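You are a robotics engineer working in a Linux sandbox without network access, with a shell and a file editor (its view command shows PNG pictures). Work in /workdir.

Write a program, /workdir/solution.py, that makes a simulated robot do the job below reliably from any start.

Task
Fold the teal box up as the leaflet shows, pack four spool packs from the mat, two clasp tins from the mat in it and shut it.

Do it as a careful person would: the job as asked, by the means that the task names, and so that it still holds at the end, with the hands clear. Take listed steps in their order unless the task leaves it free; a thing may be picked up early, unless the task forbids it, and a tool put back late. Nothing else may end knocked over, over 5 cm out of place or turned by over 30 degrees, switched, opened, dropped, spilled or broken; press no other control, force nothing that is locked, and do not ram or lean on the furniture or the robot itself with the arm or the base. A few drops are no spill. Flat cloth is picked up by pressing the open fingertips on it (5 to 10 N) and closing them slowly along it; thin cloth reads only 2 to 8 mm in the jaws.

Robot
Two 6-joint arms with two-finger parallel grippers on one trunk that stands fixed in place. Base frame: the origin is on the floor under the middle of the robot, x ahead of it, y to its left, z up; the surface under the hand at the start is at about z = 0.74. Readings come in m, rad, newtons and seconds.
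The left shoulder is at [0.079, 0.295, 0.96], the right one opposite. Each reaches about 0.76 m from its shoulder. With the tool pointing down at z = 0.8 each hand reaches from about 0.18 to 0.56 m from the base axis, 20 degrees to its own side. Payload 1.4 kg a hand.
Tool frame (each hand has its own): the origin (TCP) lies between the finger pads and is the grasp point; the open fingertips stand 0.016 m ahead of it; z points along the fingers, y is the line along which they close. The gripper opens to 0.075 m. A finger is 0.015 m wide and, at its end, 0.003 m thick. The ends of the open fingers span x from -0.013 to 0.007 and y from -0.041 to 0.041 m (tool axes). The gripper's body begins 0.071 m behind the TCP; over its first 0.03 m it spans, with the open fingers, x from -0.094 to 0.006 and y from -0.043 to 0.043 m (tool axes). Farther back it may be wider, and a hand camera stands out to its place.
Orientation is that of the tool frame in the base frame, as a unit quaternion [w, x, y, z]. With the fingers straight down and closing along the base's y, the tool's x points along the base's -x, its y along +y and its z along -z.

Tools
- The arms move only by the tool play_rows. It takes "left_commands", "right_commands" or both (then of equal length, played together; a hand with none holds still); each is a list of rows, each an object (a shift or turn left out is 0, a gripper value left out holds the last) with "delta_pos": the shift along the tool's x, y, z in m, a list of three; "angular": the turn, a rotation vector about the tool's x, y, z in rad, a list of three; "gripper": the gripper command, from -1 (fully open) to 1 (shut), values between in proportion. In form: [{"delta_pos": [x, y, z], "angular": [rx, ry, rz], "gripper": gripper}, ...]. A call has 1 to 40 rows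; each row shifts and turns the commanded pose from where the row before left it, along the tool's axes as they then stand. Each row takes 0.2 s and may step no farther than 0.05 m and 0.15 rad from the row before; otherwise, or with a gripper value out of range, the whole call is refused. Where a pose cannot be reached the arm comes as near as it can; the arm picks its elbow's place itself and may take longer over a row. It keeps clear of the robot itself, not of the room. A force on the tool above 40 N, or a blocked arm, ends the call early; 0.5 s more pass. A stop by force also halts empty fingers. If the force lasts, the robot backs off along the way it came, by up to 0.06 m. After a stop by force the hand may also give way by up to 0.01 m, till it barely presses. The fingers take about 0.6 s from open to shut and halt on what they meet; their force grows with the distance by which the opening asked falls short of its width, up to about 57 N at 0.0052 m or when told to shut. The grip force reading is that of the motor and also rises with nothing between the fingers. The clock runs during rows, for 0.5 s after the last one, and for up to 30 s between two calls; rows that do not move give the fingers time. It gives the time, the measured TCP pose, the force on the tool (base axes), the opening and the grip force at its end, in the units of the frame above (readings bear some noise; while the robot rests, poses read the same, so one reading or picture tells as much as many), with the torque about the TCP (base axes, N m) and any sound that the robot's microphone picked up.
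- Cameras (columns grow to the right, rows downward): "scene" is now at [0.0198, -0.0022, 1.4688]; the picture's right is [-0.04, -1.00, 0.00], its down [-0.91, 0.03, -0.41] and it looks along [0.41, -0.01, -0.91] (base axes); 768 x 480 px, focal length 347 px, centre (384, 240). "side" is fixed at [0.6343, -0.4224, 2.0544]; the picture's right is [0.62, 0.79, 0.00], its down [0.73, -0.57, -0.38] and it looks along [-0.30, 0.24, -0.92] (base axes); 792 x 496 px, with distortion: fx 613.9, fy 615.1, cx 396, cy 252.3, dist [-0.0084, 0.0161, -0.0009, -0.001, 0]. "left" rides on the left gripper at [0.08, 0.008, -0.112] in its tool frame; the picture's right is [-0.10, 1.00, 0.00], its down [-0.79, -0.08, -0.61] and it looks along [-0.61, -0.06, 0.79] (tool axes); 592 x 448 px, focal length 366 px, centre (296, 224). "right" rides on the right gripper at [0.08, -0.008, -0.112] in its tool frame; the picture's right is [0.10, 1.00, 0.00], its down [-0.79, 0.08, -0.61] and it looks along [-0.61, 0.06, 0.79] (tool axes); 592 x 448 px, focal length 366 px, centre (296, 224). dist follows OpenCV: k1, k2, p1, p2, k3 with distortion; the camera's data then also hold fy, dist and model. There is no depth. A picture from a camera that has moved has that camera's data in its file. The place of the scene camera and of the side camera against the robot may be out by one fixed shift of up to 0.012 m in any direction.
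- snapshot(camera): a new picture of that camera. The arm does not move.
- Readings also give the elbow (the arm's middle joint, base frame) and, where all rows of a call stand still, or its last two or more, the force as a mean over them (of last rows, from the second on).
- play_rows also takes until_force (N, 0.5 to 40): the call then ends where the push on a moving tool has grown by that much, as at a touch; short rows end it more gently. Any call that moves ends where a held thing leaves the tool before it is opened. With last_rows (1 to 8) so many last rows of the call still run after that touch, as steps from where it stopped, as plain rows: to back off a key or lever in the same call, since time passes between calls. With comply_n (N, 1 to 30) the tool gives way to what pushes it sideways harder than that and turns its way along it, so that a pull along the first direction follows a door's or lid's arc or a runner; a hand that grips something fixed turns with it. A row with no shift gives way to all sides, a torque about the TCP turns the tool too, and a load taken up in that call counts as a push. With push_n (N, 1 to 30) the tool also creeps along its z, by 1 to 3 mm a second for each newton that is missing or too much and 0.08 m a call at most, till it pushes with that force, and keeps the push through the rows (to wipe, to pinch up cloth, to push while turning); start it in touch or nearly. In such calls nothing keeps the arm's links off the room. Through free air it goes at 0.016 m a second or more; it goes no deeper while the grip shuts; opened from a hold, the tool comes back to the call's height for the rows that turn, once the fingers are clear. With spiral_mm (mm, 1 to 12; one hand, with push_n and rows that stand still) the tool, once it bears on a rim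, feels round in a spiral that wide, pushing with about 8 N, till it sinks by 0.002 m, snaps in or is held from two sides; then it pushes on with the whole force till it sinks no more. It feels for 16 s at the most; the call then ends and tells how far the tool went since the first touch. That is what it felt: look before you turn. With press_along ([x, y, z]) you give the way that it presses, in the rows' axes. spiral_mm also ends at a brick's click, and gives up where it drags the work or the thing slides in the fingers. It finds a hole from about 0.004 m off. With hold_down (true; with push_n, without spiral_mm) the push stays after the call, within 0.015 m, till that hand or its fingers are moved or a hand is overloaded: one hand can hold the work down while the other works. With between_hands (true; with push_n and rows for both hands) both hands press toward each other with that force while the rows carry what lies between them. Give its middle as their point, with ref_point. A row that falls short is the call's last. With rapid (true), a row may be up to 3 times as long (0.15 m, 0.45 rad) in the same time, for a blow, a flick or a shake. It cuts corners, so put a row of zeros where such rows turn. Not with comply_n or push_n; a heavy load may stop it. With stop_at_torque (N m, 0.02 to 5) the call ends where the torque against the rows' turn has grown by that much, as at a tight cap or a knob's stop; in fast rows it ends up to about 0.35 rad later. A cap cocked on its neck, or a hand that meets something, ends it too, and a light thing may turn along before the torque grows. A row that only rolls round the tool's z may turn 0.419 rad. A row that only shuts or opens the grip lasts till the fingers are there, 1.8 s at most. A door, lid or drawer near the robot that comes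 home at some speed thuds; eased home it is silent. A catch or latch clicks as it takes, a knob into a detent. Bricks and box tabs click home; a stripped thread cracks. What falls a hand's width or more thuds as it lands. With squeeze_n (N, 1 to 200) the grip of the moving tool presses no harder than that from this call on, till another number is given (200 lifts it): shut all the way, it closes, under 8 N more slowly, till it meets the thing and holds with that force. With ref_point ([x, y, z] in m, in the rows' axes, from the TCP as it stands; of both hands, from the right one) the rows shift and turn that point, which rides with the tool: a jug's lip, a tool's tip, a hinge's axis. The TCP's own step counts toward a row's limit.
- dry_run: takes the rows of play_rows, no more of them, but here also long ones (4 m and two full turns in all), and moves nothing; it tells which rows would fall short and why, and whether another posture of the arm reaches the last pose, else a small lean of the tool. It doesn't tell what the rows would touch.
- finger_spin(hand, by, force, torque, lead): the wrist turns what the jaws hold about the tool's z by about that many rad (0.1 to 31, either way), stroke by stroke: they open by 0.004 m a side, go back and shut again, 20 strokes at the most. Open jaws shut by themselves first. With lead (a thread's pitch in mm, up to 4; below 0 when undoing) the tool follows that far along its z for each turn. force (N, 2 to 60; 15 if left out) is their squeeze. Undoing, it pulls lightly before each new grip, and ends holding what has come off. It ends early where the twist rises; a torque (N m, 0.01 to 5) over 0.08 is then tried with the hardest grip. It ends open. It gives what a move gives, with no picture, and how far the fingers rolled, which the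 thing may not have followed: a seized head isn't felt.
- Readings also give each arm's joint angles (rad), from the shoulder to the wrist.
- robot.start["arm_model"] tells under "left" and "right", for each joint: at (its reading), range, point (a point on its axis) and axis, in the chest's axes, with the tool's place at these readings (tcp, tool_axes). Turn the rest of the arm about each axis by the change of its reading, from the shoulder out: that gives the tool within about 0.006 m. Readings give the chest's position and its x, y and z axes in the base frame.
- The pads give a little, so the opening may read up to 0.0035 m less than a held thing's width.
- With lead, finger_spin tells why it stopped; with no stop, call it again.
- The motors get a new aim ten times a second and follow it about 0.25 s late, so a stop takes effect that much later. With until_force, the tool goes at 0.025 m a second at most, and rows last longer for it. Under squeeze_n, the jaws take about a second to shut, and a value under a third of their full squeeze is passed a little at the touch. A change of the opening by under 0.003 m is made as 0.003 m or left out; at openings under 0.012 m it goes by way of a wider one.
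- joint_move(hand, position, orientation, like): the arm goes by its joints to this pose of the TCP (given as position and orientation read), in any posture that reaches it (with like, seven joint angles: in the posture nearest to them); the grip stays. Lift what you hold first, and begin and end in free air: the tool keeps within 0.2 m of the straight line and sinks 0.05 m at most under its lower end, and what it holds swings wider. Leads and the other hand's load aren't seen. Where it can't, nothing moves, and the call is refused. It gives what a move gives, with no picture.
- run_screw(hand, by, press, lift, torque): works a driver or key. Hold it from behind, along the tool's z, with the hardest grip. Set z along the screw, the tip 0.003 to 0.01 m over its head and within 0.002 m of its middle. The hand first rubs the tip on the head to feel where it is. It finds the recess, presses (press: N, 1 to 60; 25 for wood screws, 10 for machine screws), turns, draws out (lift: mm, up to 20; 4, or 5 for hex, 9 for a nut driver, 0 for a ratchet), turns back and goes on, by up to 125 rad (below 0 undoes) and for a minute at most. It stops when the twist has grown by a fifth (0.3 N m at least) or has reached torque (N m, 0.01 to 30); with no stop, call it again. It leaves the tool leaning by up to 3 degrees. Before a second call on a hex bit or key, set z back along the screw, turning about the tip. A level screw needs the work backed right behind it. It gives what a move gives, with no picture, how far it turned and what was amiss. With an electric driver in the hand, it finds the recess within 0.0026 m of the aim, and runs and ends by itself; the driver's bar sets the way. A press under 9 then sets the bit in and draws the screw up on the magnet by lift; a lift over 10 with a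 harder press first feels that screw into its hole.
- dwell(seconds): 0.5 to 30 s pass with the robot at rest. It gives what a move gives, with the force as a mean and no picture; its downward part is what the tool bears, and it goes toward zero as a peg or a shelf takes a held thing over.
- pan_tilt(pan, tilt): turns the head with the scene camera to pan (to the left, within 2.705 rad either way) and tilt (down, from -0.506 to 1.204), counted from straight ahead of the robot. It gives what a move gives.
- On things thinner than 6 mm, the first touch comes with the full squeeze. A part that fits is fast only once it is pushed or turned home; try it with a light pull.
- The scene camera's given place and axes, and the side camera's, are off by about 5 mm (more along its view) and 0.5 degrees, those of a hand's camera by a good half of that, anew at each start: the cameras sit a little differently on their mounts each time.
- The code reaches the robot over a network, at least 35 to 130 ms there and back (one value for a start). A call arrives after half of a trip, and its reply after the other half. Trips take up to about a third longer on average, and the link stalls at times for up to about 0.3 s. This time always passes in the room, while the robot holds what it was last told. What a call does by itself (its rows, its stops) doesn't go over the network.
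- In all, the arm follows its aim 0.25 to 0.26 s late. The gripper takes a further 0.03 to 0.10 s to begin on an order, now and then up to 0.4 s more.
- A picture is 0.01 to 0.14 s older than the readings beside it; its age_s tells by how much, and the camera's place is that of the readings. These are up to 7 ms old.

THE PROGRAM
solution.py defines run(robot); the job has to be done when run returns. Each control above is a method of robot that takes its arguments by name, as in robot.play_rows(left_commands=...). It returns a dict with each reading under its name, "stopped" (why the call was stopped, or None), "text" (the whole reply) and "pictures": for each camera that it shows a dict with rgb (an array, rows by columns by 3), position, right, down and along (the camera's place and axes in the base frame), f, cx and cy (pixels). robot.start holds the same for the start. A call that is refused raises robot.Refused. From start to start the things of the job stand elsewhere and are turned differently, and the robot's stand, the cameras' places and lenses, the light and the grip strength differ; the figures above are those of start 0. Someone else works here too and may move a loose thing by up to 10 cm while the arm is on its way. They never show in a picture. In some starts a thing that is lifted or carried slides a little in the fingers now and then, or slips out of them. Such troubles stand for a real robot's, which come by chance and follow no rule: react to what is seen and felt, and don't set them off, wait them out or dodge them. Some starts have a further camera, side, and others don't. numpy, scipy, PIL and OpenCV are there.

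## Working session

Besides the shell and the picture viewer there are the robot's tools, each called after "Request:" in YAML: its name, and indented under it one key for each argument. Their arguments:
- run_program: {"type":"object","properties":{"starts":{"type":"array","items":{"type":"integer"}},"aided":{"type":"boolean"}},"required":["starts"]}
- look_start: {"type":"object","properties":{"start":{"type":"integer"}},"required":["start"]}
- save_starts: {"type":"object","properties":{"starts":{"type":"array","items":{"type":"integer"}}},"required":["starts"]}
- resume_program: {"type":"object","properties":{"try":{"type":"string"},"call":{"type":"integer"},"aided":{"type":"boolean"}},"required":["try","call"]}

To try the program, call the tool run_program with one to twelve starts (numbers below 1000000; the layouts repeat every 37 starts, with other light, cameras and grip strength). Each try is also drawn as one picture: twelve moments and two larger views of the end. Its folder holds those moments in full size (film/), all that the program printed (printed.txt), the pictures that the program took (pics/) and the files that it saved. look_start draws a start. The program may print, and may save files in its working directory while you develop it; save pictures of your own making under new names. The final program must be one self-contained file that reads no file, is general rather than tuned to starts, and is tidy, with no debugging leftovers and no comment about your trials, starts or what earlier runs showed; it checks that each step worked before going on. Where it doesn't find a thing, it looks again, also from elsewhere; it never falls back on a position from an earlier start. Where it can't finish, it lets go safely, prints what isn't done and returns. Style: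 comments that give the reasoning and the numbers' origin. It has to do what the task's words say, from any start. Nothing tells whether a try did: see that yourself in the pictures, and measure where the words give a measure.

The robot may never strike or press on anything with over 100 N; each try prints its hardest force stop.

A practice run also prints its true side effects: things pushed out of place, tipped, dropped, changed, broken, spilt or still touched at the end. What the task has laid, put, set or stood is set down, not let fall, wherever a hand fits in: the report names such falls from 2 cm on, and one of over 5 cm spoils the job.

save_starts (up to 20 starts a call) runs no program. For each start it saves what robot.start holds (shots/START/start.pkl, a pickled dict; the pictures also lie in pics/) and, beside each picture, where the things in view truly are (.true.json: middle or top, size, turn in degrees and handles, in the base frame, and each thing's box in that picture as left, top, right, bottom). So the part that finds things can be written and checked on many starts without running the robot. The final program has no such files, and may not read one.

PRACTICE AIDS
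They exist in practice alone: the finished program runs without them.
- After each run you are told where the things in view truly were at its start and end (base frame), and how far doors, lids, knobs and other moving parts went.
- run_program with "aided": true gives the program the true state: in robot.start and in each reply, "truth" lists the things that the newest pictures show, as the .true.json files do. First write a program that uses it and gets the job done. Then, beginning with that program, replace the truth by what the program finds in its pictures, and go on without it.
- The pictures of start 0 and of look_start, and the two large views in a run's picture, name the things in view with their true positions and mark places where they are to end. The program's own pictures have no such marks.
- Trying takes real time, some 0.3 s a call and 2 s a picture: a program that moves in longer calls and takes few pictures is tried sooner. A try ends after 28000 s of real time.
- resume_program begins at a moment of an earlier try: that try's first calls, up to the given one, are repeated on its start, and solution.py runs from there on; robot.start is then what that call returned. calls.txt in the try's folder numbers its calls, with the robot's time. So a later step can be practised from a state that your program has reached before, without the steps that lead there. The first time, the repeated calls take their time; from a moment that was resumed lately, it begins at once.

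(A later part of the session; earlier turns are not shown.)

```bash
cd /workdir; wc -l src/*; cat src/p0* src/p1*
```

```text
   104 src/p0_head.py
   327 src/p1_arm.py
    96 src/p2_box.py
   227 src/p3_view.py
    93 src/p4_items.py
   312 src/p5_bench.py
   265 src/p6_plan.py
   539 src/p7_fold.py
   183 src/p8_pack.py
   162 src/p9_main.py
  2308 total
"""Fold the teal mailer box, pack it from the mat and shut it.

The arms are soft, their readings are some degrees off and the card springs
back, so the program works like this:

1. The flat blank, whose outline is known, serves as the target on which the
   head camera and both arms are calibrated.
2. Every fold is bent past its angle, by as much as the crease springs back.
3. After every stroke a hinged model of the box is fitted to a new picture; the
   next stroke is chosen by what that shows.
4. Before each step the box is slid to where the arms can do it best.

Lengths are in m, forces in N, joint angles in rad, all other angles in degrees.
"""
from collections import Counter, namedtuple
from itertools import product

import cv2
import numpy as np
from scipy.optimize import least_squares
from scipy.spatial import cKDTree
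from scipy.spatial.distance import cdist
from scipy.spatial.transform import Rotation

X, Y, UP = np.eye(3)
TABLE = 0.74  # height of the table top
SIDES = ('left', 'right')
NO_PUSH = np.zeros(6)


class Setback(Exception):
    """A stroke did not go as planned; look again and try anew."""


class GiveUp(Exception):
    """The job cannot be finished."""


# ------------------------------------------------------------------- geometry

def spin(vector):
    """Matrix of a rotation vector (rad)."""
    return cv2.Rodrigues(np.asarray(vector, float))[0]


def turn(axis, angle):
    """Matrix of a turn about a unit axis."""
    return spin(axis * np.radians(angle))


def rotvec(R):
    return Rotation.from_matrix(R).as_rotvec()


def cross(a, b):
    """Cross product of two plain vectors (much quicker than numpy's)."""
    return np.array([a[1] * b[2] - a[2] * b[1], a[2] * b[0] - a[0] * b[2], a[0] * b[1] - a[1] * b[0]])


def ray(angle):
    """Unit vector in a plane."""
    return np.array([np.cos(np.radians(angle)), np.sin(np.radians(angle))])


def bearing(vector):
    return np.degrees(np.arctan2(vector[1], vector[0]))


def upright(x, lean=0):
    """Fingers down, the tool's x along the level vector x; lean tips the hand toward its camera."""
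    return np.array([x, cross(-UP, x), -UP]).T @ turn(Y, -lean)


def wrench(force, torque=(0, 0, 0)):
    return np.r_[force, torque]


# Where the middle between the fingertips' ends is to be, how the tool stands, the
# opening asked for (None: as before) and the wrench that the tips are to give.
Aim = namedtuple('Aim', 'p R gap push', defaults=(None, NO_PUSH))


def raised(aim, height):
    return aim._replace(p=aim.p + UP * height)


class Frame:
    """A place on the table: origin on its top, turned about the vertical."""

    def __init__(self, x, y, yaw):
        self.origin, self.R = np.array([x, y, TABLE]), turn(UP, yaw)

    def place(self, points):
        return self.origin + np.asarray(points) @ self.R.T

    def local(self, points):
        return (points - self.origin) @ self.R

    def outward(self, aim):
        return Aim(self.place(aim.p), self.R @ aim.R, aim.gap, (aim.push.reshape(2, 3) @ self.R.T).ravel())

    def inward(self, aim):
        return Aim(self.local(aim.p), self.R.T @ aim.R, aim.gap)


# ----------------------------------------------------------------------- arms

# Link lengths and ranges are those of robot.start["arm_model"]. Its third joint is
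# locked; the other six are counted so that both arms have the same formulas.
SHOULDER = {'left': np.array([0.06, 0.3, 0.96]), 'right': np.array([0.06, -0.3, 0.96])}
UPPER_ARM, FOREARM, WRIST = 0.264, np.array([0.245, 0, 0.06]), 0.074
TCP_FROM_WRIST = np.array([0.044, 0, 0.1663])  # in tool axes
Q_LOW = np.array([-2.58, -1.535, -1.535, -1.535, -1.535, -2.059])
Q_HIGH = np.array([2.58, 2.059, 1.483, 1.535, 1.535, 2.059])
ELBOW_LIMIT = -0.92  # straighter than this, small offsets throw the hand about
TIP = 0.016  # the fingers' ends stand this far ahead of the TCP
WIDE = 0.075  # the jaws' full opening
BODY_FRONT = 0.164
# Out of the head camera's view of the table, high above everything on it.
PARKED = {'left': np.array([0.7, 0.1, 0, 1.4, 0, 0]), 'right': np.array([-0.9, 0.1, 0, 1.4, 0, 0])}

# How the joints answer, identified from commanded against read angles and from hand
# pictures: each is a spring (N m/rad) that stops short by a friction band (rad), which
# grows with its load. Unseen by the motors, the links sag and flex (rad/N m) and have play.
STIFFNESS = np.array([80, 80, 80, 10, 10, 10.])
BAND, BAND_PER_LOAD, DROOP = np.array([0.007, 0.007, 0.006, 0.018, 0.0165, 0.014]), 0.0022, 0.0005
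SAG = np.array([0, 0.0015, 0.0005, 0.009, 0.009, 0])
FLEX = np.array([0, 0, 0.001, 0.008, 0.010, 0.010])
PLAY = np.array([0.003, 0.0005, 0, 0.001, 0.001, 0])
LINK_WEIGHTS = np.array([1.2, 0.9, 0.45, 0.4, 0.7]) * 9.8

# The hand cameras' nominal mounts in the tool frame, as the task gives them.
LENS_AXES = {'left': spin([-0.4966, -0.5472, 1.6017]), 'right': spin([-0.5334, -0.4836, 1.4156])}
LENS_PLACE = {'left': np.array([0.08, 0.0078, -0.1115]), 'right': np.array([0.08, -0.0078, -0.1115])}


def forward(side, q):
    """TCP, tool axes, and each joint's place and axis, for one posture or an array of them."""
    def swung(a, b, angle):
        c, s = np.cos(angle)[..., None], np.sin(angle)[..., None]
        return a * c + b * s, b * c - a * s

    out, across = swung(X, Y, q[..., 0])
    (z2, _), (z3, x3), (z4, x4) = (swung(UP, out, q[..., 1:k].sum(axis=-1)) for k in (2, 3, 4))
    x5, y5 = swung(x4, across, q[..., 4])
    y6, z6 = swung(y5, z4, q[..., 5])
    R, none = np.stack([-z6, y6, x5], axis=-1), np.zeros_like(out)
    joints = np.stack([none + SHOULDER[side], out * 0.02, z2 * UPPER_ARM, x3 * FOREARM[0] + z3 * FOREARM[2],
                       x4 * WRIST, none], axis=-2).cumsum(axis=-2)
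    axes = np.stack([none + UP, across, across, across, z4, x5], axis=-2)
    return joints[..., 5, :] + R @ TCP_FROM_WRIST, R, joints, axes


def jacobian(side, q, ahead=0):
    """Of a point that far ahead of the TCP."""
    p, R, joints, axes = forward(side, q)
    levers = (p + R[..., 2] * ahead)[..., None, :] - joints
    return np.concatenate([cross(axes.T, levers.T), axes.T]).T.swapaxes(-1, -2)


def strain(side, q, push):
    """How far beyond a posture the command has to lie for the joints' springs to give a push at the
    fingertips, and what share that is of the lag allowed: at 0.11 m or 0.35 rad an arm counts as blocked."""
    windup = (push[..., None, :] @ jacobian(side, q, TIP))[..., 0, :] * (1 / STIFFNESS + FLEX)
    lag = (jacobian(side, q) @ windup[..., None]).reshape(*q.shape[:-1], 2, 3)
    share = (np.linalg.norm(lag, axis=-1) / (0.088, 0.29)).max(axis=-1)
    return windup / np.maximum(share, 1)[..., None], share


def inverse(side, p, R):
    """Joint angles (elbow up) for any array of TCP poses; NaN where out of reach."""
    w = p - R @ TCP_FROM_WRIST - SHOULDER[side]
    q1 = np.arctan2(w[..., 1], w[..., 0])
    c, s = np.cos(q1), np.sin(q1)
    (yx, yy, yz), (zx, zy, zz) = ((c * R[..., 0, k] + s * R[..., 1, k], c * R[..., 1, k] - s * R[..., 0, k],
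                                   R[..., 2, k]) for k in (1, 2))
    q5 = np.arcsin(np.clip(zy, -1, 1))
    pitch = (np.arctan2(-zz, zx) + np.pi / 2) % (2 * np.pi) - np.pi / 2
    c, s = np.cos(pitch), np.sin(pitch)
    q6 = np.arctan2(s * yx + c * yz, np.cos(q5) * yy - np.sin(q5) * (c * yx - s * yz))
    out, up = np.hypot(w[..., 0], w[..., 1]) - 0.02 - WRIST * c, w[..., 2] + WRIST * s
    span = np.hypot(out, up)
    cosine = (UPPER_ARM ** 2 + span ** 2 - FOREARM @ FOREARM) / (2 * UPPER_ARM * span)
    q2 = np.arctan2(out, up) - np.arccos(np.where(abs(cosine) <= 1, cosine, np.nan))
    fore = np.arctan2(UPPER_ARM * np.cos(q2) - up, out - UPPER_ARM * np.sin(q2)) + np.arctan2(FOREARM[2], FOREARM[0])
    return np.stack([q1, q2, fore - q2, pitch - fore, q5, q6], axis=-1)


def joint_slack(q):
    """How far the nearest joint is from its limit; -1 where out of reach."""
    slack = np.minimum(np.minimum(q - Q_LOW, Q_HIGH - q).min(axis=-1), q[..., 2] - ELBOW_LIMIT)
    return np.nan_to_num(slack, nan=-1)


def gravity(side, q):
    """Torque of the arm's own weight on each joint."""
    _, R, joints, axes = forward(side, q)
    middles = np.vstack([(joints[1:4] + joints[2:5]) / 2, joints[4], joints[4] + R[:, 2] * 0.07])
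    torques = np.zeros(6)
    for j in range(1, 6):
        moment = LINK_WEIGHTS[j - 1:] @ (middles[j - 1:] - joints[j])
        torques[j] = axes[j, 1] * moment[0] - axes[j, 0] * moment[1]
    return torques


def hand_balls(gap):
    """Balls (x, y, z from the fingertips, radius) that fill the hand, by the task's measures."""
    balls = [(x, s * (gap / 2 + 0.002 + 0.01 * k), -0.004 - 0.083 * k, 0.004 + 0.008 * k)
             for s in (-1, 1) for k in np.linspace(0, 1, 5) for x in (0.003, -0.003 - 0.04 * k, -0.009 - 0.075 * k)]
    balls += [(x, y, z, 0.018) for x in (-0.078, -0.044, -0.01) for y in (-0.035, 0, 0.035) for z in (-0.104, -0.135)]
    return np.array(balls + [(0.08, 0, -0.13, 0.024), (0.04, 0, -0.135, 0.014), (-0.044, 0, -0.18, 0.045)])


def hull(gap):
    """Only the outermost balls, for quick checks: both fingers' edges, the body's corners, camera and wrist."""
    return np.array([(x, s * (gap / 2 + y), z, r) for s in (-1, 1) for x, y, z, r in (
        (0, 0.002, -0.004, 0.004), (-0.045, 0.007, -0.046, 0.008), (-0.084, 0.012, -0.087, 0.012))]
        + [(x, y, -0.1, 0.018) for x in (-0.078, -0.01) for y in (-0.04, 0.04)]
        + [(0.08, 0, -0.13, 0.024), (-0.044, 0, -0.18, 0.045)])


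def from_body(points):
    """Distance from the robot's own body, as dry_run shows it: a platform ahead of it, and both shoulders."""
    x, y, z = np.moveaxis(points, -1, 0)
    return np.minimum(np.maximum(x - BODY_FRONT, abs(z - 0.828) - 0.029),
                      np.sqrt((x - 0.06) ** 2 + (abs(y) - 0.3) ** 2 + (z - 0.955) ** 2) - 0.07)


def body_room(side, q, balls):
    """The robot refuses postures in which the hand, as commanded, comes near its body (known to 0.006)."""
    p, R = forward(side, q)[:2]
    centres = (p + R[..., 2] * TIP)[..., None, :] + balls[..., :3] @ R.swapaxes(-1, -2)
    return (from_body(centres) - balls[..., 3]).min(axis=-1) - 0.006


def arm_balls(side, q):
    """Balls (centres, radii) round hand and forearm, sized to where dry_run keeps the arms apart."""
    p, R, joints, axes = forward(side, q)
    rods = [(p + R @ a, p + R @ b, r) for a, b, r in (
        ((0, 0, 0), (-0.03, 0, -0.07), 0.008), ((-0.044, -0.04, -0.136), (-0.044, 0.04, -0.136), 0.015),
        ((-0.072, 0, -0.09), (-0.016, 0, -0.09), 0.018), ((-0.044, 0, -0.11), -TCP_FROM_WRIST, 0.025),
        ((0.08, 0, -0.115), (0, 0, -0.13), 0.012))]
    rods += [(joints[3], joints[4], 0.041), (joints[2], joints[3], 0.047), (joints[3], joints[3], 0.053),
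             (joints[4] - axes[4] * 0.009, joints[4] + axes[4] * 0.065, 0.034)]
    return np.vstack([np.linspace(a, b, 7) for a, b, _ in rods]), np.repeat([r for *_, r in rods], 7)


def apart(one, other):
    """Room between two sets of balls."""
    return (cdist(one[0], other[0]) - one[1][:, None] - other[1]).min()


class Arm:
    """One arm: where its fingertips truly are, and the rows that bring them to an aim."""

    def __init__(self, side, reply):
        self.side = side
        # Found by calibration: joint offsets, a shift of the hand, turn and shift of its camera.
        self.errors = np.zeros(15)
        self.read(reply)
        self.gap = self.opening
        self.settle()

    def read(self, reply):
        side = self.side
        a, s = reply[side + '_joint angles'], 1 if side == 'right' else -1
        q = np.array([s * a[0], a[1], a[3] - np.pi / 2, a[4], s * (np.pi / 2 - a[5]), s * a[6]])
        self.reading = (np.array(reply[side + '_position']),
                        Rotation.from_quat(np.roll(reply[side + '_orientation'], -1)).as_matrix())
        self.q, self.opening, self.grip = q, reply[side + '_finger_gap'], reply[side + '_gripper_force']

    def settle(self):
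        """At the start and after a stop, the commanded pose is the measured one."""
        self.commanded = self.reading
        self.q_wanted, self.q_sent = self.q.copy(), self.q.copy()
        self.heading, self.push = np.zeros(6), NO_PUSH
        self.goal = self.pose()

    def true_angles(self, q, errors=None):
        errors = self.errors if errors is None else errors
        q = q + errors[:6] + SAG * gravity(self.side, q)
        J = jacobian(self.side, q)
        return q + J.T @ np.linalg.solve(J @ J.T + np.eye(6) * 1e-4, wrench(errors[6:9]))

    def tips_at(self, q, errors=None):
        p, R = forward(self.side, self.true_angles(q, errors))[:2]
        return Aim(p + R[:, 2] * TIP, R)

    def links(self):
        """The read angles less what play and flex take: the links trail the motors."""
        lag = self.q_sent - self.q
        return self.q - PLAY * np.tanh(lag / 0.005) - FLEX * STIFFNESS * lag

    def pose(self):
        return self.tips_at(self.links())._replace(gap=self.opening)

    def lens_at(self, q, errors=None):
        """Place and axes of the hand camera."""
        errors = self.errors if errors is None else errors
        p, R = self.tips_at(q, errors)[:2]
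        return (p + R @ (LENS_PLACE[self.side] + errors[12:] - UP * TIP),
                R @ LENS_AXES[self.side] @ spin(errors[9:12]))

    def rough(self, p, R):
        """Joint angles for arrays of fingertip poses, good enough for planning."""
        return inverse(self.side, p - self.errors[6:9] - R[..., 2] * TIP, R) - self.errors[:6] - SAG * 0.5

    def solve(self, aim):
        q = self.rough(aim.p, aim.R)
        if joint_slack(q) < -0.1:
            raise Setback(f'the {self.side} hand cannot reach {aim.p.round(3)}')
        for _ in range(2):
            p, R = self.tips_at(q)[:2]
            miss = wrench(aim.p - p, rotvec(aim.R @ R.T))
            q = q + np.linalg.solve(jacobian(self.side, q + self.errors[:6], TIP), miss)
        return np.clip(q, Q_LOW, Q_HIGH)

    def row(self, q, gap, push):
        """The next row: the wanted angles, plus the friction band, plus the springs' wind-up."""
        side = self.side
        windup = strain(side, self.true_angles(q), push)[0] if push.any() else np.zeros(6)
        self.heading = np.clip(self.heading + (q - self.q_wanted) / 0.003, -1, 1)
        self.q_wanted, self.gap, self.push = q, gap, push
        weight = gravity(side, q)
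        band = (BAND + BAND_PER_LOAD * abs(weight - windup * STIFFNESS)) * self.heading
        if push.any():  # the friction is read as force too, and the sum has to stay well short of the 40 N stop
            friction = np.linalg.solve(jacobian(side, q).T, band * STIFFNESS)[:3]
            band *= next((k for k in (1, 0.8, 0.6, 0.4, 0.2) if np.linalg.norm(push[:3] + friction * k) < 31), 0)
        beyond = band * (1 + FLEX * STIFFNESS) + PLAY * self.heading - DROOP * weight + windup
        self.q_sent = np.clip(q + beyond, Q_LOW, Q_HIGH)
        (p0, R0), (p, R) = self.commanded, forward(side, self.q_sent)[:2]
        shift, twist = R0.T @ (p - p0), rotvec(R0.T @ R)
        excess = max(1, np.linalg.norm(shift) / 0.0495, np.linalg.norm(twist) / 0.148)  # a row's limits
        shift, twist = (shift / excess).round(4), (twist / excess).round(4)
        self.commanded = (p0 + R0 @ shift, R0 @ spin(twist))
        return {'delta_pos': shift.tolist(), 'angular': twist.tolist(),
                'gripper': float(np.clip(1 - 2 * gap / WIDE, -1, 1))}

    def steps(self, aims, speed, turning, closing):
        """Straight lines through the aims, as one (angles, opening, push) a row."""
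        last, steps = self.goal._replace(gap=self.gap, push=self.push), []
        for aim in aims:
            aim = aim._replace(gap=last.gap if aim.gap is None else aim.gap)
            twist = rotvec(last.R.T @ aim.R)
            # A push is built up gently, by 3 N and an eighth of the lag allowed a row at most.
            more = aim.push - last.push
            rows = max(np.linalg.norm(aim.p - last.p) / speed, np.linalg.norm(twist) / turning, 1,
                       abs(aim.gap - last.gap) / closing, np.linalg.norm(more[:3]) / 3,
                       strain(self.side, self.q_wanted, more)[1] * 8)
            for k in np.linspace(0, 1, int(np.ceil(rows - 1e-6)) + 1)[1:]:
                q = self.solve(Aim(last.p + (aim.p - last.p) * k, last.R @ spin(twist * k)))
                steps.append((q, last.gap + (aim.gap - last.gap) * k, last.push + (aim.push - last.push) * k))
            last = aim
        return steps + steps[-1:], last


class Rig:
    """Both arms and the calls that move them."""

    def __init__(self, robot):
        self.robot, self.heard = robot, ''
        self.arms = {side: Arm(side, robot.start) for side in SIDES}

    def take(self, reply):
        for arm in self.arms.values():
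            arm.read(reply)
        self.heard += str(reply.get('heard') or '')

    def play(self, steps, carrying=False, **options):
        """Play each arm's steps together; the shorter list holds its last one."""
        done, count, lost = 0, max(map(len, steps.values())), 0
        while done < count:
            rows = {side + '_commands': [self.arms[side].row(*own[min(k, len(own) - 1)])
                                         for k in range(done, min(count, done + 40))] for side, own in steps.items()}
            reply = self.robot.play_rows(**rows, **options)
            self.take(reply)
            stopped = str(reply['stopped'] or '')
            pushing = any(arm.push.any() for arm in self.arms.values())
            if lost < 3 and ('held thing' in stopped and not carrying or 'blocked' in stopped and pushing):
                # Card that gives way in the jaws is reported like a lost thing, a soft arm that pushes like a
                # blocked one. The stop takes the push off both hands: wind them up again and go on from that row.
                for side, arm in self.arms.items():
                    arm.commanded = arm.reading
                    steps.setdefault(side, [(arm.q_wanted, arm.gap, arm.push)])
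                done = min(count - 1, done + next((int(w) for w in stopped.split() if w.isdigit()), 1))
                count, lost = max(count, done + 3), lost + 1
                continue
            if stopped:
                for arm in self.arms.values():
                    arm.settle()
                raise Setback(stopped)
            short = [key for key in reply if 'out of reach' in key]
            if short:
                for side, arm in self.arms.items():
                    arm.settle()
                    self.sync(side)
                raise Setback(f'{short[0]}: {reply[short[0]]}')
            done += 40

    def go(self, aims, speed=0.015, turning=0.09, closing=0.006, **options):
        """Take each named hand straight through its aims; the rates are per row (0.2 s)."""
        plans = {side: self.arms[side].steps(own, speed, turning, closing) for side, own in aims.items()}
        for side, (_, last) in plans.items():
            self.arms[side].goal = last
        self.play({side: steps for side, (steps, _) in plans.items()}, **options)

    def swing(self, routes, gap=None):
        """Take each named arm by its joints through a list of postures."""
        steps = {}
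        for side, route in routes.items():
            arm = self.arms[side]
            last, steps[side] = arm.q_wanted, []
            for q in route:
                move = np.linalg.norm((jacobian(side, (q + last) / 2) @ (q - last)).reshape(2, 3), axis=1)
                count = int(max(move[0] / 0.025, move[1] / 0.09, abs(q - last).max() / 0.12)) + 2
                steps[side] += [(between, arm.gap if gap is None else gap, NO_PUSH)
                                for between in np.linspace(last, q, count + 1)[1:]]
                last = q
            steps[side].append(steps[side][-1])
            arm.goal = arm.tips_at(last)
        self.play(steps)

    def sync(self, side):
        """Rows are relative, so small errors add up; a joint move sets the command outright."""
        p, R = self.arms[side].commanded
        quaternion = np.roll(Rotation.from_matrix(R).as_quat(), 1)
        try:
            self.take(self.robot.joint_move(hand=side, position=p.tolist(), orientation=quaternion.tolist()))
        except self.robot.Refused:
            pass  # the command stays as the rows left it
```

```bash
cd /workdir; cat src/p2* src/p3*
```

```text
# ------------------------------------------------------------------------ box

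# The box's own frame: origin under the middle of its base, x toward the far side wall,
# y toward the front wall. The blank's measures were taken from close hand pictures.
BOARD = 0.003
SIDE_HINGE, FRONT_HINGE, EAR_HINGE, WING_HINGE = 0.0965, 0.0865, 0.083, 0.092
TOP_HINGE, INNER_HINGE, INNER_END = 0.1396, 0.1463, 0.1973
LID_HINGE, FLAP_HINGE = -0.14, -0.303
WALL, WING, FLAP, LID = 0.053, 0.0447, 0.0443, LID_HINGE - FLAP_HINGE
ENDS = {'near': -1, 'far': 1}

# outline: flat corners (x, y); cut: for each edge from that corner on, whether it is a cut edge
Panel = namedtuple('Panel', 'parent hinge outward outline cut')


def make_panels():
    def panel(parent, hinge, outward, corners, mirror=(1, 1)):
        corners = np.array(corners, float)
        return Panel(parent, np.r_[np.multiply(hinge, mirror), BOARD / 2], np.r_[np.multiply(outward, mirror), 0],
                     corners[:, :2] * mirror, corners[:, 2] > 0)

    def strip(parent, y0, y1, half0, half1, cut_end=0, cut_sides=1):
        return panel(parent, (0, y0), (0, np.sign(y1 - y0)),
                     [(half0, y0, cut_sides), (half1, y1, cut_end), (-half1, y1, cut_sides), (-half0, y0, 0)])

    panels = {'base': strip(None, -FRONT_HINGE, FRONT_HINGE, SIDE_HINGE, SIDE_HINGE, cut_sides=0),
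              'front wall': strip('base', FRONT_HINGE, TOP_HINGE, 0.098, 0.098),
              'wall top': strip('front wall', TOP_HINGE, INNER_HINGE, 0.0935, 0.0935),
              'inner wall': strip('wall top', INNER_HINGE, INNER_END, 0.0935, 0.0906, cut_end=1),
              'back wall': strip('base', -FRONT_HINGE, LID_HINGE, SIDE_HINGE, SIDE_HINGE),
              'lid': strip('back wall', LID_HINGE, FLAP_HINGE, 0.093, 0.093, cut_sides=0),
              'flap': strip('lid', FLAP_HINGE, FLAP_HINGE - FLAP, 0.0876, 0.0757, cut_end=1)}
    for end, s in ENDS.items():
        panels[end + ' wall'] = panel('base', (SIDE_HINGE, 0), (1, 0), [
            (SIDE_HINGE, -0.0835, 0), (0.1495, -0.0835, 1), (0.1495, 0.0835, 0), (SIDE_HINGE, 0.0835, 0)], (s, 1))
        for which, t in (('front', 1), ('back', -1)):
            panels[f'{end} {which} ear'] = panel(end + ' wall', (0.12, EAR_HINGE), (0, 1), [
                (0.0995, EAR_HINGE, 1), (0.0995, 0.1424, 1), (0.1375, 0.1424, 1), (0.1475, 0.124, 1),
                (0.1475, EAR_HINGE, 0)], (s, t))
        panels[end + ' wing'] = panel('lid', (WING_HINGE, -0.236), (1, 0), [
            (WING_HINGE, -0.146, 1), (0.101, -0.1474, 1), (0.110, -0.153, 1), (0.1194, -0.164, 1),
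            (0.1367, -0.1946, 1), (0.1367, -0.2778, 1), (WING_HINGE, -0.2954, 0)], (s, 1))
        panels[end + ' tab'] = panel('inner wall', (0.053, INNER_END), (0, 1), [
            (0.0355, INNER_END, 1), (0.038, 0.2002, 1), (0.069, 0.2002, 1), (0.071, INNER_END, 0)], (s, 1))
    return panels


PANELS = make_panels()
HINGED = [name for name in PANELS if name != 'base' and 'tab' not in name]
# A state of the box is a dict: 'x', 'y', 'yaw', and the angle of each hinged panel.
# By itself the front wall springs back to under 60 degrees; it only stands with its inner wall tucked in.
STANDING, TUCKED = 78, {'wall top': 83, 'inner wall': 97}


def frame_of(state):
    return Frame(state['x'], state['y'], state['yaw'])


def folded(state):
    """For each panel, (R, t) that take its flat points to where they are in the box's frame."""
    moves = {None: (np.eye(3), np.zeros(3))}
    for name, panel in PANELS.items():
        R0, t0 = moves[panel.parent]
        R = turn(cross(panel.outward, UP), state.get(name, 0))
        moves[name] = (R0 @ R, t0 + R0 @ (panel.hinge - R @ panel.hinge))
    return moves


def surface_grid(outline, step=0.014):
    """Points along a flat outline and within it."""
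    rim = [np.linspace(a, b, int(np.linalg.norm(b - a) / step) + 1, endpoint=False)
           for a, b in zip(outline, np.roll(outline, -1, axis=0))]
    grid = product(*(np.arange(lo + step, hi, step) for lo, hi in zip(outline.min(axis=0), outline.max(axis=0))))
    contour = outline.astype(np.float32)
    points = np.vstack(rim + [p for p in grid if cv2.pointPolygonTest(contour, p, False) > 0])
    return np.c_[points, np.full(len(points), BOARD / 2)]


FLAT_POINTS = {name: surface_grid(panel.outline) for name, panel in PANELS.items()}


def box_points(state):
    """Points all over the card, in the box's frame."""
    moves = folded(state)
    return np.vstack([points @ moves[name][0].T + moves[name][1] for name, points in FLAT_POINTS.items()])


def box_faces(state):
    """For each panel in the base frame: its corners at mid-board, its normal and its cut edges."""
    frame, moves, faces = frame_of(state), folded(state), []
    for name, panel in PANELS.items():
        R, t = moves[name]
        faces.append((frame.place(panel.outline @ R[:, :2].T + R[:, 2] * BOARD / 2 + t), frame.R @ R[:, 2], panel.cut))
    return faces


# --------------------------------------------------------------------- seeing

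def tealness(rgb):
    """About 0.6 on the card's faces, lit or shaded; about 0 on its brown cut edges and on all else."""
    r, g, b = np.moveaxis(rgb.astype(np.float32), -1, 0)
    return (g + b - 2 * r) / (r + g + b + 30)


def disc(radius):
    return cv2.getStructuringElement(cv2.MORPH_ELLIPSE, (2 * radius + 1, 2 * radius + 1))


def in_front(points, near=0.02):
    """The part of a polygon (camera frame) that lies ahead of the camera."""
    if points[:, 2].min() >= near:
        return points
    kept = []
    for a, b in zip(points, np.roll(points, -1, axis=0)):
        if a[2] >= near:
            kept.append(a)
        if (a[2] < near) != (b[2] < near):
            kept.append(a + (b - a) * (near - a[2]) / (b[2] - a[2]))
    return np.array(kept).reshape(-1, 3)


def back_to_front(faces, eye):
    """The order in which to paint panels: one that lies wholly behind another's plane comes first."""
    normals = np.array([n for _, n, _ in faces])
    middles = np.array([corners.mean(axis=0) for corners, _, _ in faces])
    normals *= np.sign(((eye - middles) * normals).sum(axis=1))[:, None]
    heights = [corners @ normals.T - (middles * normals).sum(axis=1) for corners, _, _ in faces]
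    behind = np.array([h.max(axis=0) < BOARD for h in heights])
    ahead = np.array([h.min(axis=0) > -BOARD for h in heights])
    before = (behind & ~ahead) | (ahead & ~behind).T
    waits = (before & ~before.T).astype(float)
    urge, order = waits.sum(axis=0) - 0.1 * np.linalg.norm(middles - eye, axis=1), []
    for _ in faces:
        order.append(urge.argmin())
        urge -= waits[order[-1]]
        urge[order[-1]] = np.inf
    return order


class View:
    """A picture with its camera, reduced to where teal is seen and where that can be told."""

    FINE = 3  # the model is drawn this much finer than the picture, for sub-pixel edges

    def __init__(self, picture, place=None, axes=None, shrink=1):
        self.rgb = cv2.resize(picture['rgb'], None, fx=1 / shrink, fy=1 / shrink, interpolation=cv2.INTER_AREA)
        self.f, self.centre = picture['f'] / shrink, np.array([picture['cx'], picture['cy']]) / shrink - 0.5
        self.place = np.array(picture['position']) if place is None else place
        given = np.array([picture['right'], picture['down'], picture['along']]).T
        self.axes = Rotation.from_matrix(given).as_matrix() if axes is None else axes
        teal = tealness(self.rgb)
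        full = np.median(teal[teal > 0.3]) if (teal > 0.3).sum() > 200 else 0.6
        self.teal = np.clip(teal / (0.8 * full), 0, 1)
        # Broad dark patches may be fingers in front of the card: they tell nothing.
        dark = ((self.rgb.max(axis=2) < 90) & (self.teal < 0.5)).astype(np.uint8)
        self.known = 1 - cv2.dilate(cv2.morphologyEx(dark, cv2.MORPH_OPEN, disc(3)), disc(2)).astype(np.float32)
        self.window = np.array([[0, 0], self.teal.shape[::-1]])

    def pixels(self, points):
        seen = (points - self.place) @ self.axes
        return self.centre + self.f * seen[..., :2] / np.maximum(seen[..., 2:], 0.01)

    def on_level(self, pixels, height=0):
        """Where the rays through pixels meet the level at a height over the table."""
        slopes = (np.asarray(pixels) - self.centre) / self.f
        rays = slopes @ self.axes[:, :2].T + self.axes[:, 2]
        return self.place + rays * (TABLE + height - self.place[2]) / np.minimum(rays[..., 2:], -1e-3)

    def from_above(self, image, xs, ys, height=0):
        """The image as a map of a level: rows go with xs, columns with ys."""
        grid = np.stack(np.broadcast_arrays(xs[:, None], ys, TABLE + height), axis=-1)
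        where = self.pixels(grid).astype(np.float32)
        return cv2.remap(image, where[..., 0], where[..., 1], cv2.INTER_LINEAR)

    def hide_balls(self, centres, radii):
        depths = (centres - self.place) @ self.axes[:, 2]
        for pixel, radius, depth in zip(self.pixels(centres), radii, depths):
            if depth > 0.05 and abs(pixel).max() < 3000:
                cv2.circle(self.known, pixel.astype(int).tolist(), int(self.f * radius / depth * 1.2) + 2, 0, -1)

    def hide_polygon(self, corners):
        seen = in_front((corners - self.place) @ self.axes)
        if len(seen):
            cv2.fillPoly(self.known, [(self.centre + self.f * seen[:, :2] / seen[:, 2:]).astype(np.int32)], 0)

    def crop_to(self, points, border):
        """Compare only round these points, in a window whose sides divide by 8."""
        pixels, size = self.pixels(points), np.array(self.teal.shape[::-1]) // 8
        low = np.clip((pixels.min(axis=0) - border) // 8, 0, size - 1).astype(int)
        self.window = 8 * np.array([low, np.clip((pixels.max(axis=0) + border) // 8 + 1, low + 1, size)], int)

    def part(self, image):
        (x0, y0), (x1, y1) = self.window
        return image[y0:y1, x0:x1]

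    def draw(self, faces):
        """The box as this camera would see it: 1 on its faces, 0 on cut edges and elsewhere."""
        size = self.window[1] - self.window[0]
        canvas = np.zeros(size[::-1] * self.FINE, np.uint8)
        origin = (self.centre - self.window[0] + 0.5) * self.FINE - 0.5

        def paint(polygon, value):
            polygon = in_front(polygon)
            if len(polygon):
                pixels = origin + self.f * self.FINE * polygon[:, :2] / polygon[:, 2:]
                cv2.fillConvexPoly(canvas, (pixels * 16).round().astype(np.int32), value, cv2.LINE_8, 4)

        for k in back_to_front(faces, self.place):
            corners, normal, cut = faces[k]
            corners, half = (corners - self.place) @ self.axes, normal @ self.axes * BOARD / 2
            half = -half if half @ corners[0] > 0 else half
            paint(corners - half, 255)
            for a, b in zip(corners[cut], np.roll(corners, -1, axis=0)[cut]):
                facing = cross(b - a, half)
                if (facing @ a) * (facing @ (a - corners.mean(axis=0))) < 0:
                    paint(np.array([a - half, b - half, b + half, a + half]), 0)
            paint(corners + half, 255)
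        return cv2.resize(canvas, size.tolist(), interpolation=cv2.INTER_AREA).astype(np.float32) / 255

    def mismatch(self, faces, cell):
        """Drawing less picture, blurred over cells of that many pixels."""
        miss = (self.draw(faces) - self.part(self.teal)) * self.part(self.known)
        miss = cv2.resize(miss, None, fx=1 / cell, fy=1 / cell, interpolation=cv2.INTER_AREA)
        return cv2.GaussianBlur(miss, (0, 0), 0.8).ravel()

    def overlap(self, state):
        """The share of the model's faces that is seen teal, and their area in pixels."""
        drawn = self.draw(box_faces(state)) * self.part(self.known)
        return (drawn * self.part(self.teal)).sum() / (drawn.sum() + 1), drawn.sum()


def descend(misfit, pixel, spread, cells):
    """Gauss-Newton from coarse to fine for small changes of some values.

    misfit(changes, cell) gives the residuals, pixel the change of each value that moves its
    edges by about a pixel, spread how far it is expected to be off. Gives changes and their
    information matrix; 0.5 is the residuals' noise, allowing for their being blurred together.
    """
    x, prior = np.zeros(len(pixel)), np.diag(1 / np.square(spread))
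    for cell in cells:
        J = np.array([(misfit(x + step, cell) - misfit(x - step, cell)) / (2 * step.sum())
                      for step in np.diag(pixel) * cell * 0.6]).T / 0.5
        information = J.T @ J + prior
        step = np.linalg.solve(information, J.T @ misfit(x, cell) / 0.5 + prior @ x)
        x -= step / max(1, abs(step / pixel).max() / (3 * cell))
    return x, information


def fit_box(view, state, spreads, cells=(4, 4, 2, 2, 1, 1)):
    """The state with the named values fitted to the picture."""
    names = list(spreads)
    scale = np.linalg.norm(frame_of(state).origin - view.place) / view.f  # m per pixel
    reach = {'yaw': 0.2, 'back wall': 0.15, 'lid': 0.15, 'front wall': 0.08}  # from the axis to the farthest edge
    pixel = np.array([scale if name in 'xy' else np.degrees(scale / reach.get(name, 0.05)) for name in names])

    def changed(changes):
        return {**state, **{name: state[name] + change for name, change in zip(names, changes)}}

    changes, _ = descend(lambda changes, cell: view.mismatch(box_faces(changed(changes)), cell),
                         pixel, list(spreads.values()), cells)
    return changed(changes)


def misfit_of(view, state, cell=1):
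    return np.square(view.mismatch(box_faces(state), cell)).sum()


def refit_box(view, state, before):
    """Fit place and angles. before: the moved panels' earlier angles; they may be anywhere, so they are scanned."""
    view.crop_to(frame_of(state).place(box_points(state)), 56)
    place, expected = {'x': 0.03, 'y': 0.03, 'yaw': 10}, state

    def doubt(fit):
        """A panel looks much alike on both sides of where it faces the camera; likeliest, a stroke worked or did nothing."""
        return misfit_of(view, fit, 2) + sum(min(abs(fit[name] - angle), abs(fit[name] - expected[name])) ** 2
                                             for name, angle in before.items()) / 20 ** 2

    state = fit_box(view, state, place, (8, 8, 4, 4))
    scans = [[{name: angle} for angle in range(-18 if 'ear' in name else 0, 121, 6)]
             for name in before if name not in ('wall top', 'inner wall')]
    if 'wall top' in before:  # the front's three panels hide one another, so they are scanned together
        scans.append([{'front wall': a, 'wall top': min(b, 85), 'inner wall': max(0, b - 85)}
                      for a in range(0, 75, 9) for b in range(0, 130, 10)] + [{'front wall': 90, **TUCKED}])
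    for _ in range(2):
        for scan in scans:
            state = min([state] + [{**state, **angles} for angles in scan], key=doubt)
        state = fit_box(view, state, place, (4, 2))
    # Seen from above, a flat panel's angle hardly shows; it is left alone unless it was worked on.
    spreads = {name: 12 if name in before else 4 for name in HINGED if name in before or abs(state[name]) > 5}
    if state['front wall'] > STANDING:  # then the inner wall hardly shows, but it can only be down
        state, spreads = {**state, **TUCKED}, {name: spread for name, spread in spreads.items() if name not in TUCKED}
    return fit_box(view, state, {**place, **spreads}, (2, 2, 1, 1))


def fit_camera(view, state, cells=(8, 8, 8, 4, 4, 2, 2, 1, 1, 1), spread=(0.06, 0.02)):
    """Move the view's camera till the known box fits; gives the information on (turn, shift)."""
    faces, place, axes = box_faces(state), view.place, view.axes
    depth = place[2] - TABLE

    def misfit(changes, cell):
        view.axes, view.place = axes @ spin(changes[:3]), place + changes[3:]
        return view.mismatch(faces, cell)

    changes, information = descend(misfit, np.repeat([1, depth], 3) / view.f, np.repeat(spread, 3), cells)
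    misfit(changes, 8)
    return information


def search_box(view, state, yaws):
    """Find the box anew, folded as in state: lay it on the largest teal patch at each of these turns."""
    patches = cv2.morphologyEx(((view.teal > 0.5) * view.known).astype(np.uint8), cv2.MORPH_CLOSE, disc(1))
    count, _, stats, centres = cv2.connectedComponentsWithStats(patches)
    if count < 2:
        return None
    middle = view.on_level(centres[1 + stats[1:, cv2.CC_STAT_AREA].argmax()])
    view.crop_to(middle + 0.4 * np.array([X, -X, Y, -Y]), 0)
    offset, tries = box_points(state).mean(axis=0), []
    for yaw in yaws:
        x, y, _ = middle - turn(UP, yaw) @ offset
        tries.append(fit_box(view, {**state, 'x': x, 'y': y, 'yaw': yaw}, {'x': 0.1, 'y': 0.1, 'yaw': 30}, (8, 8, 8)))
    return fit_box(view, min(tries, key=lambda found: misfit_of(view, found, 4)), {'x': 0.1, 'y': 0.1, 'yaw': 30})
```

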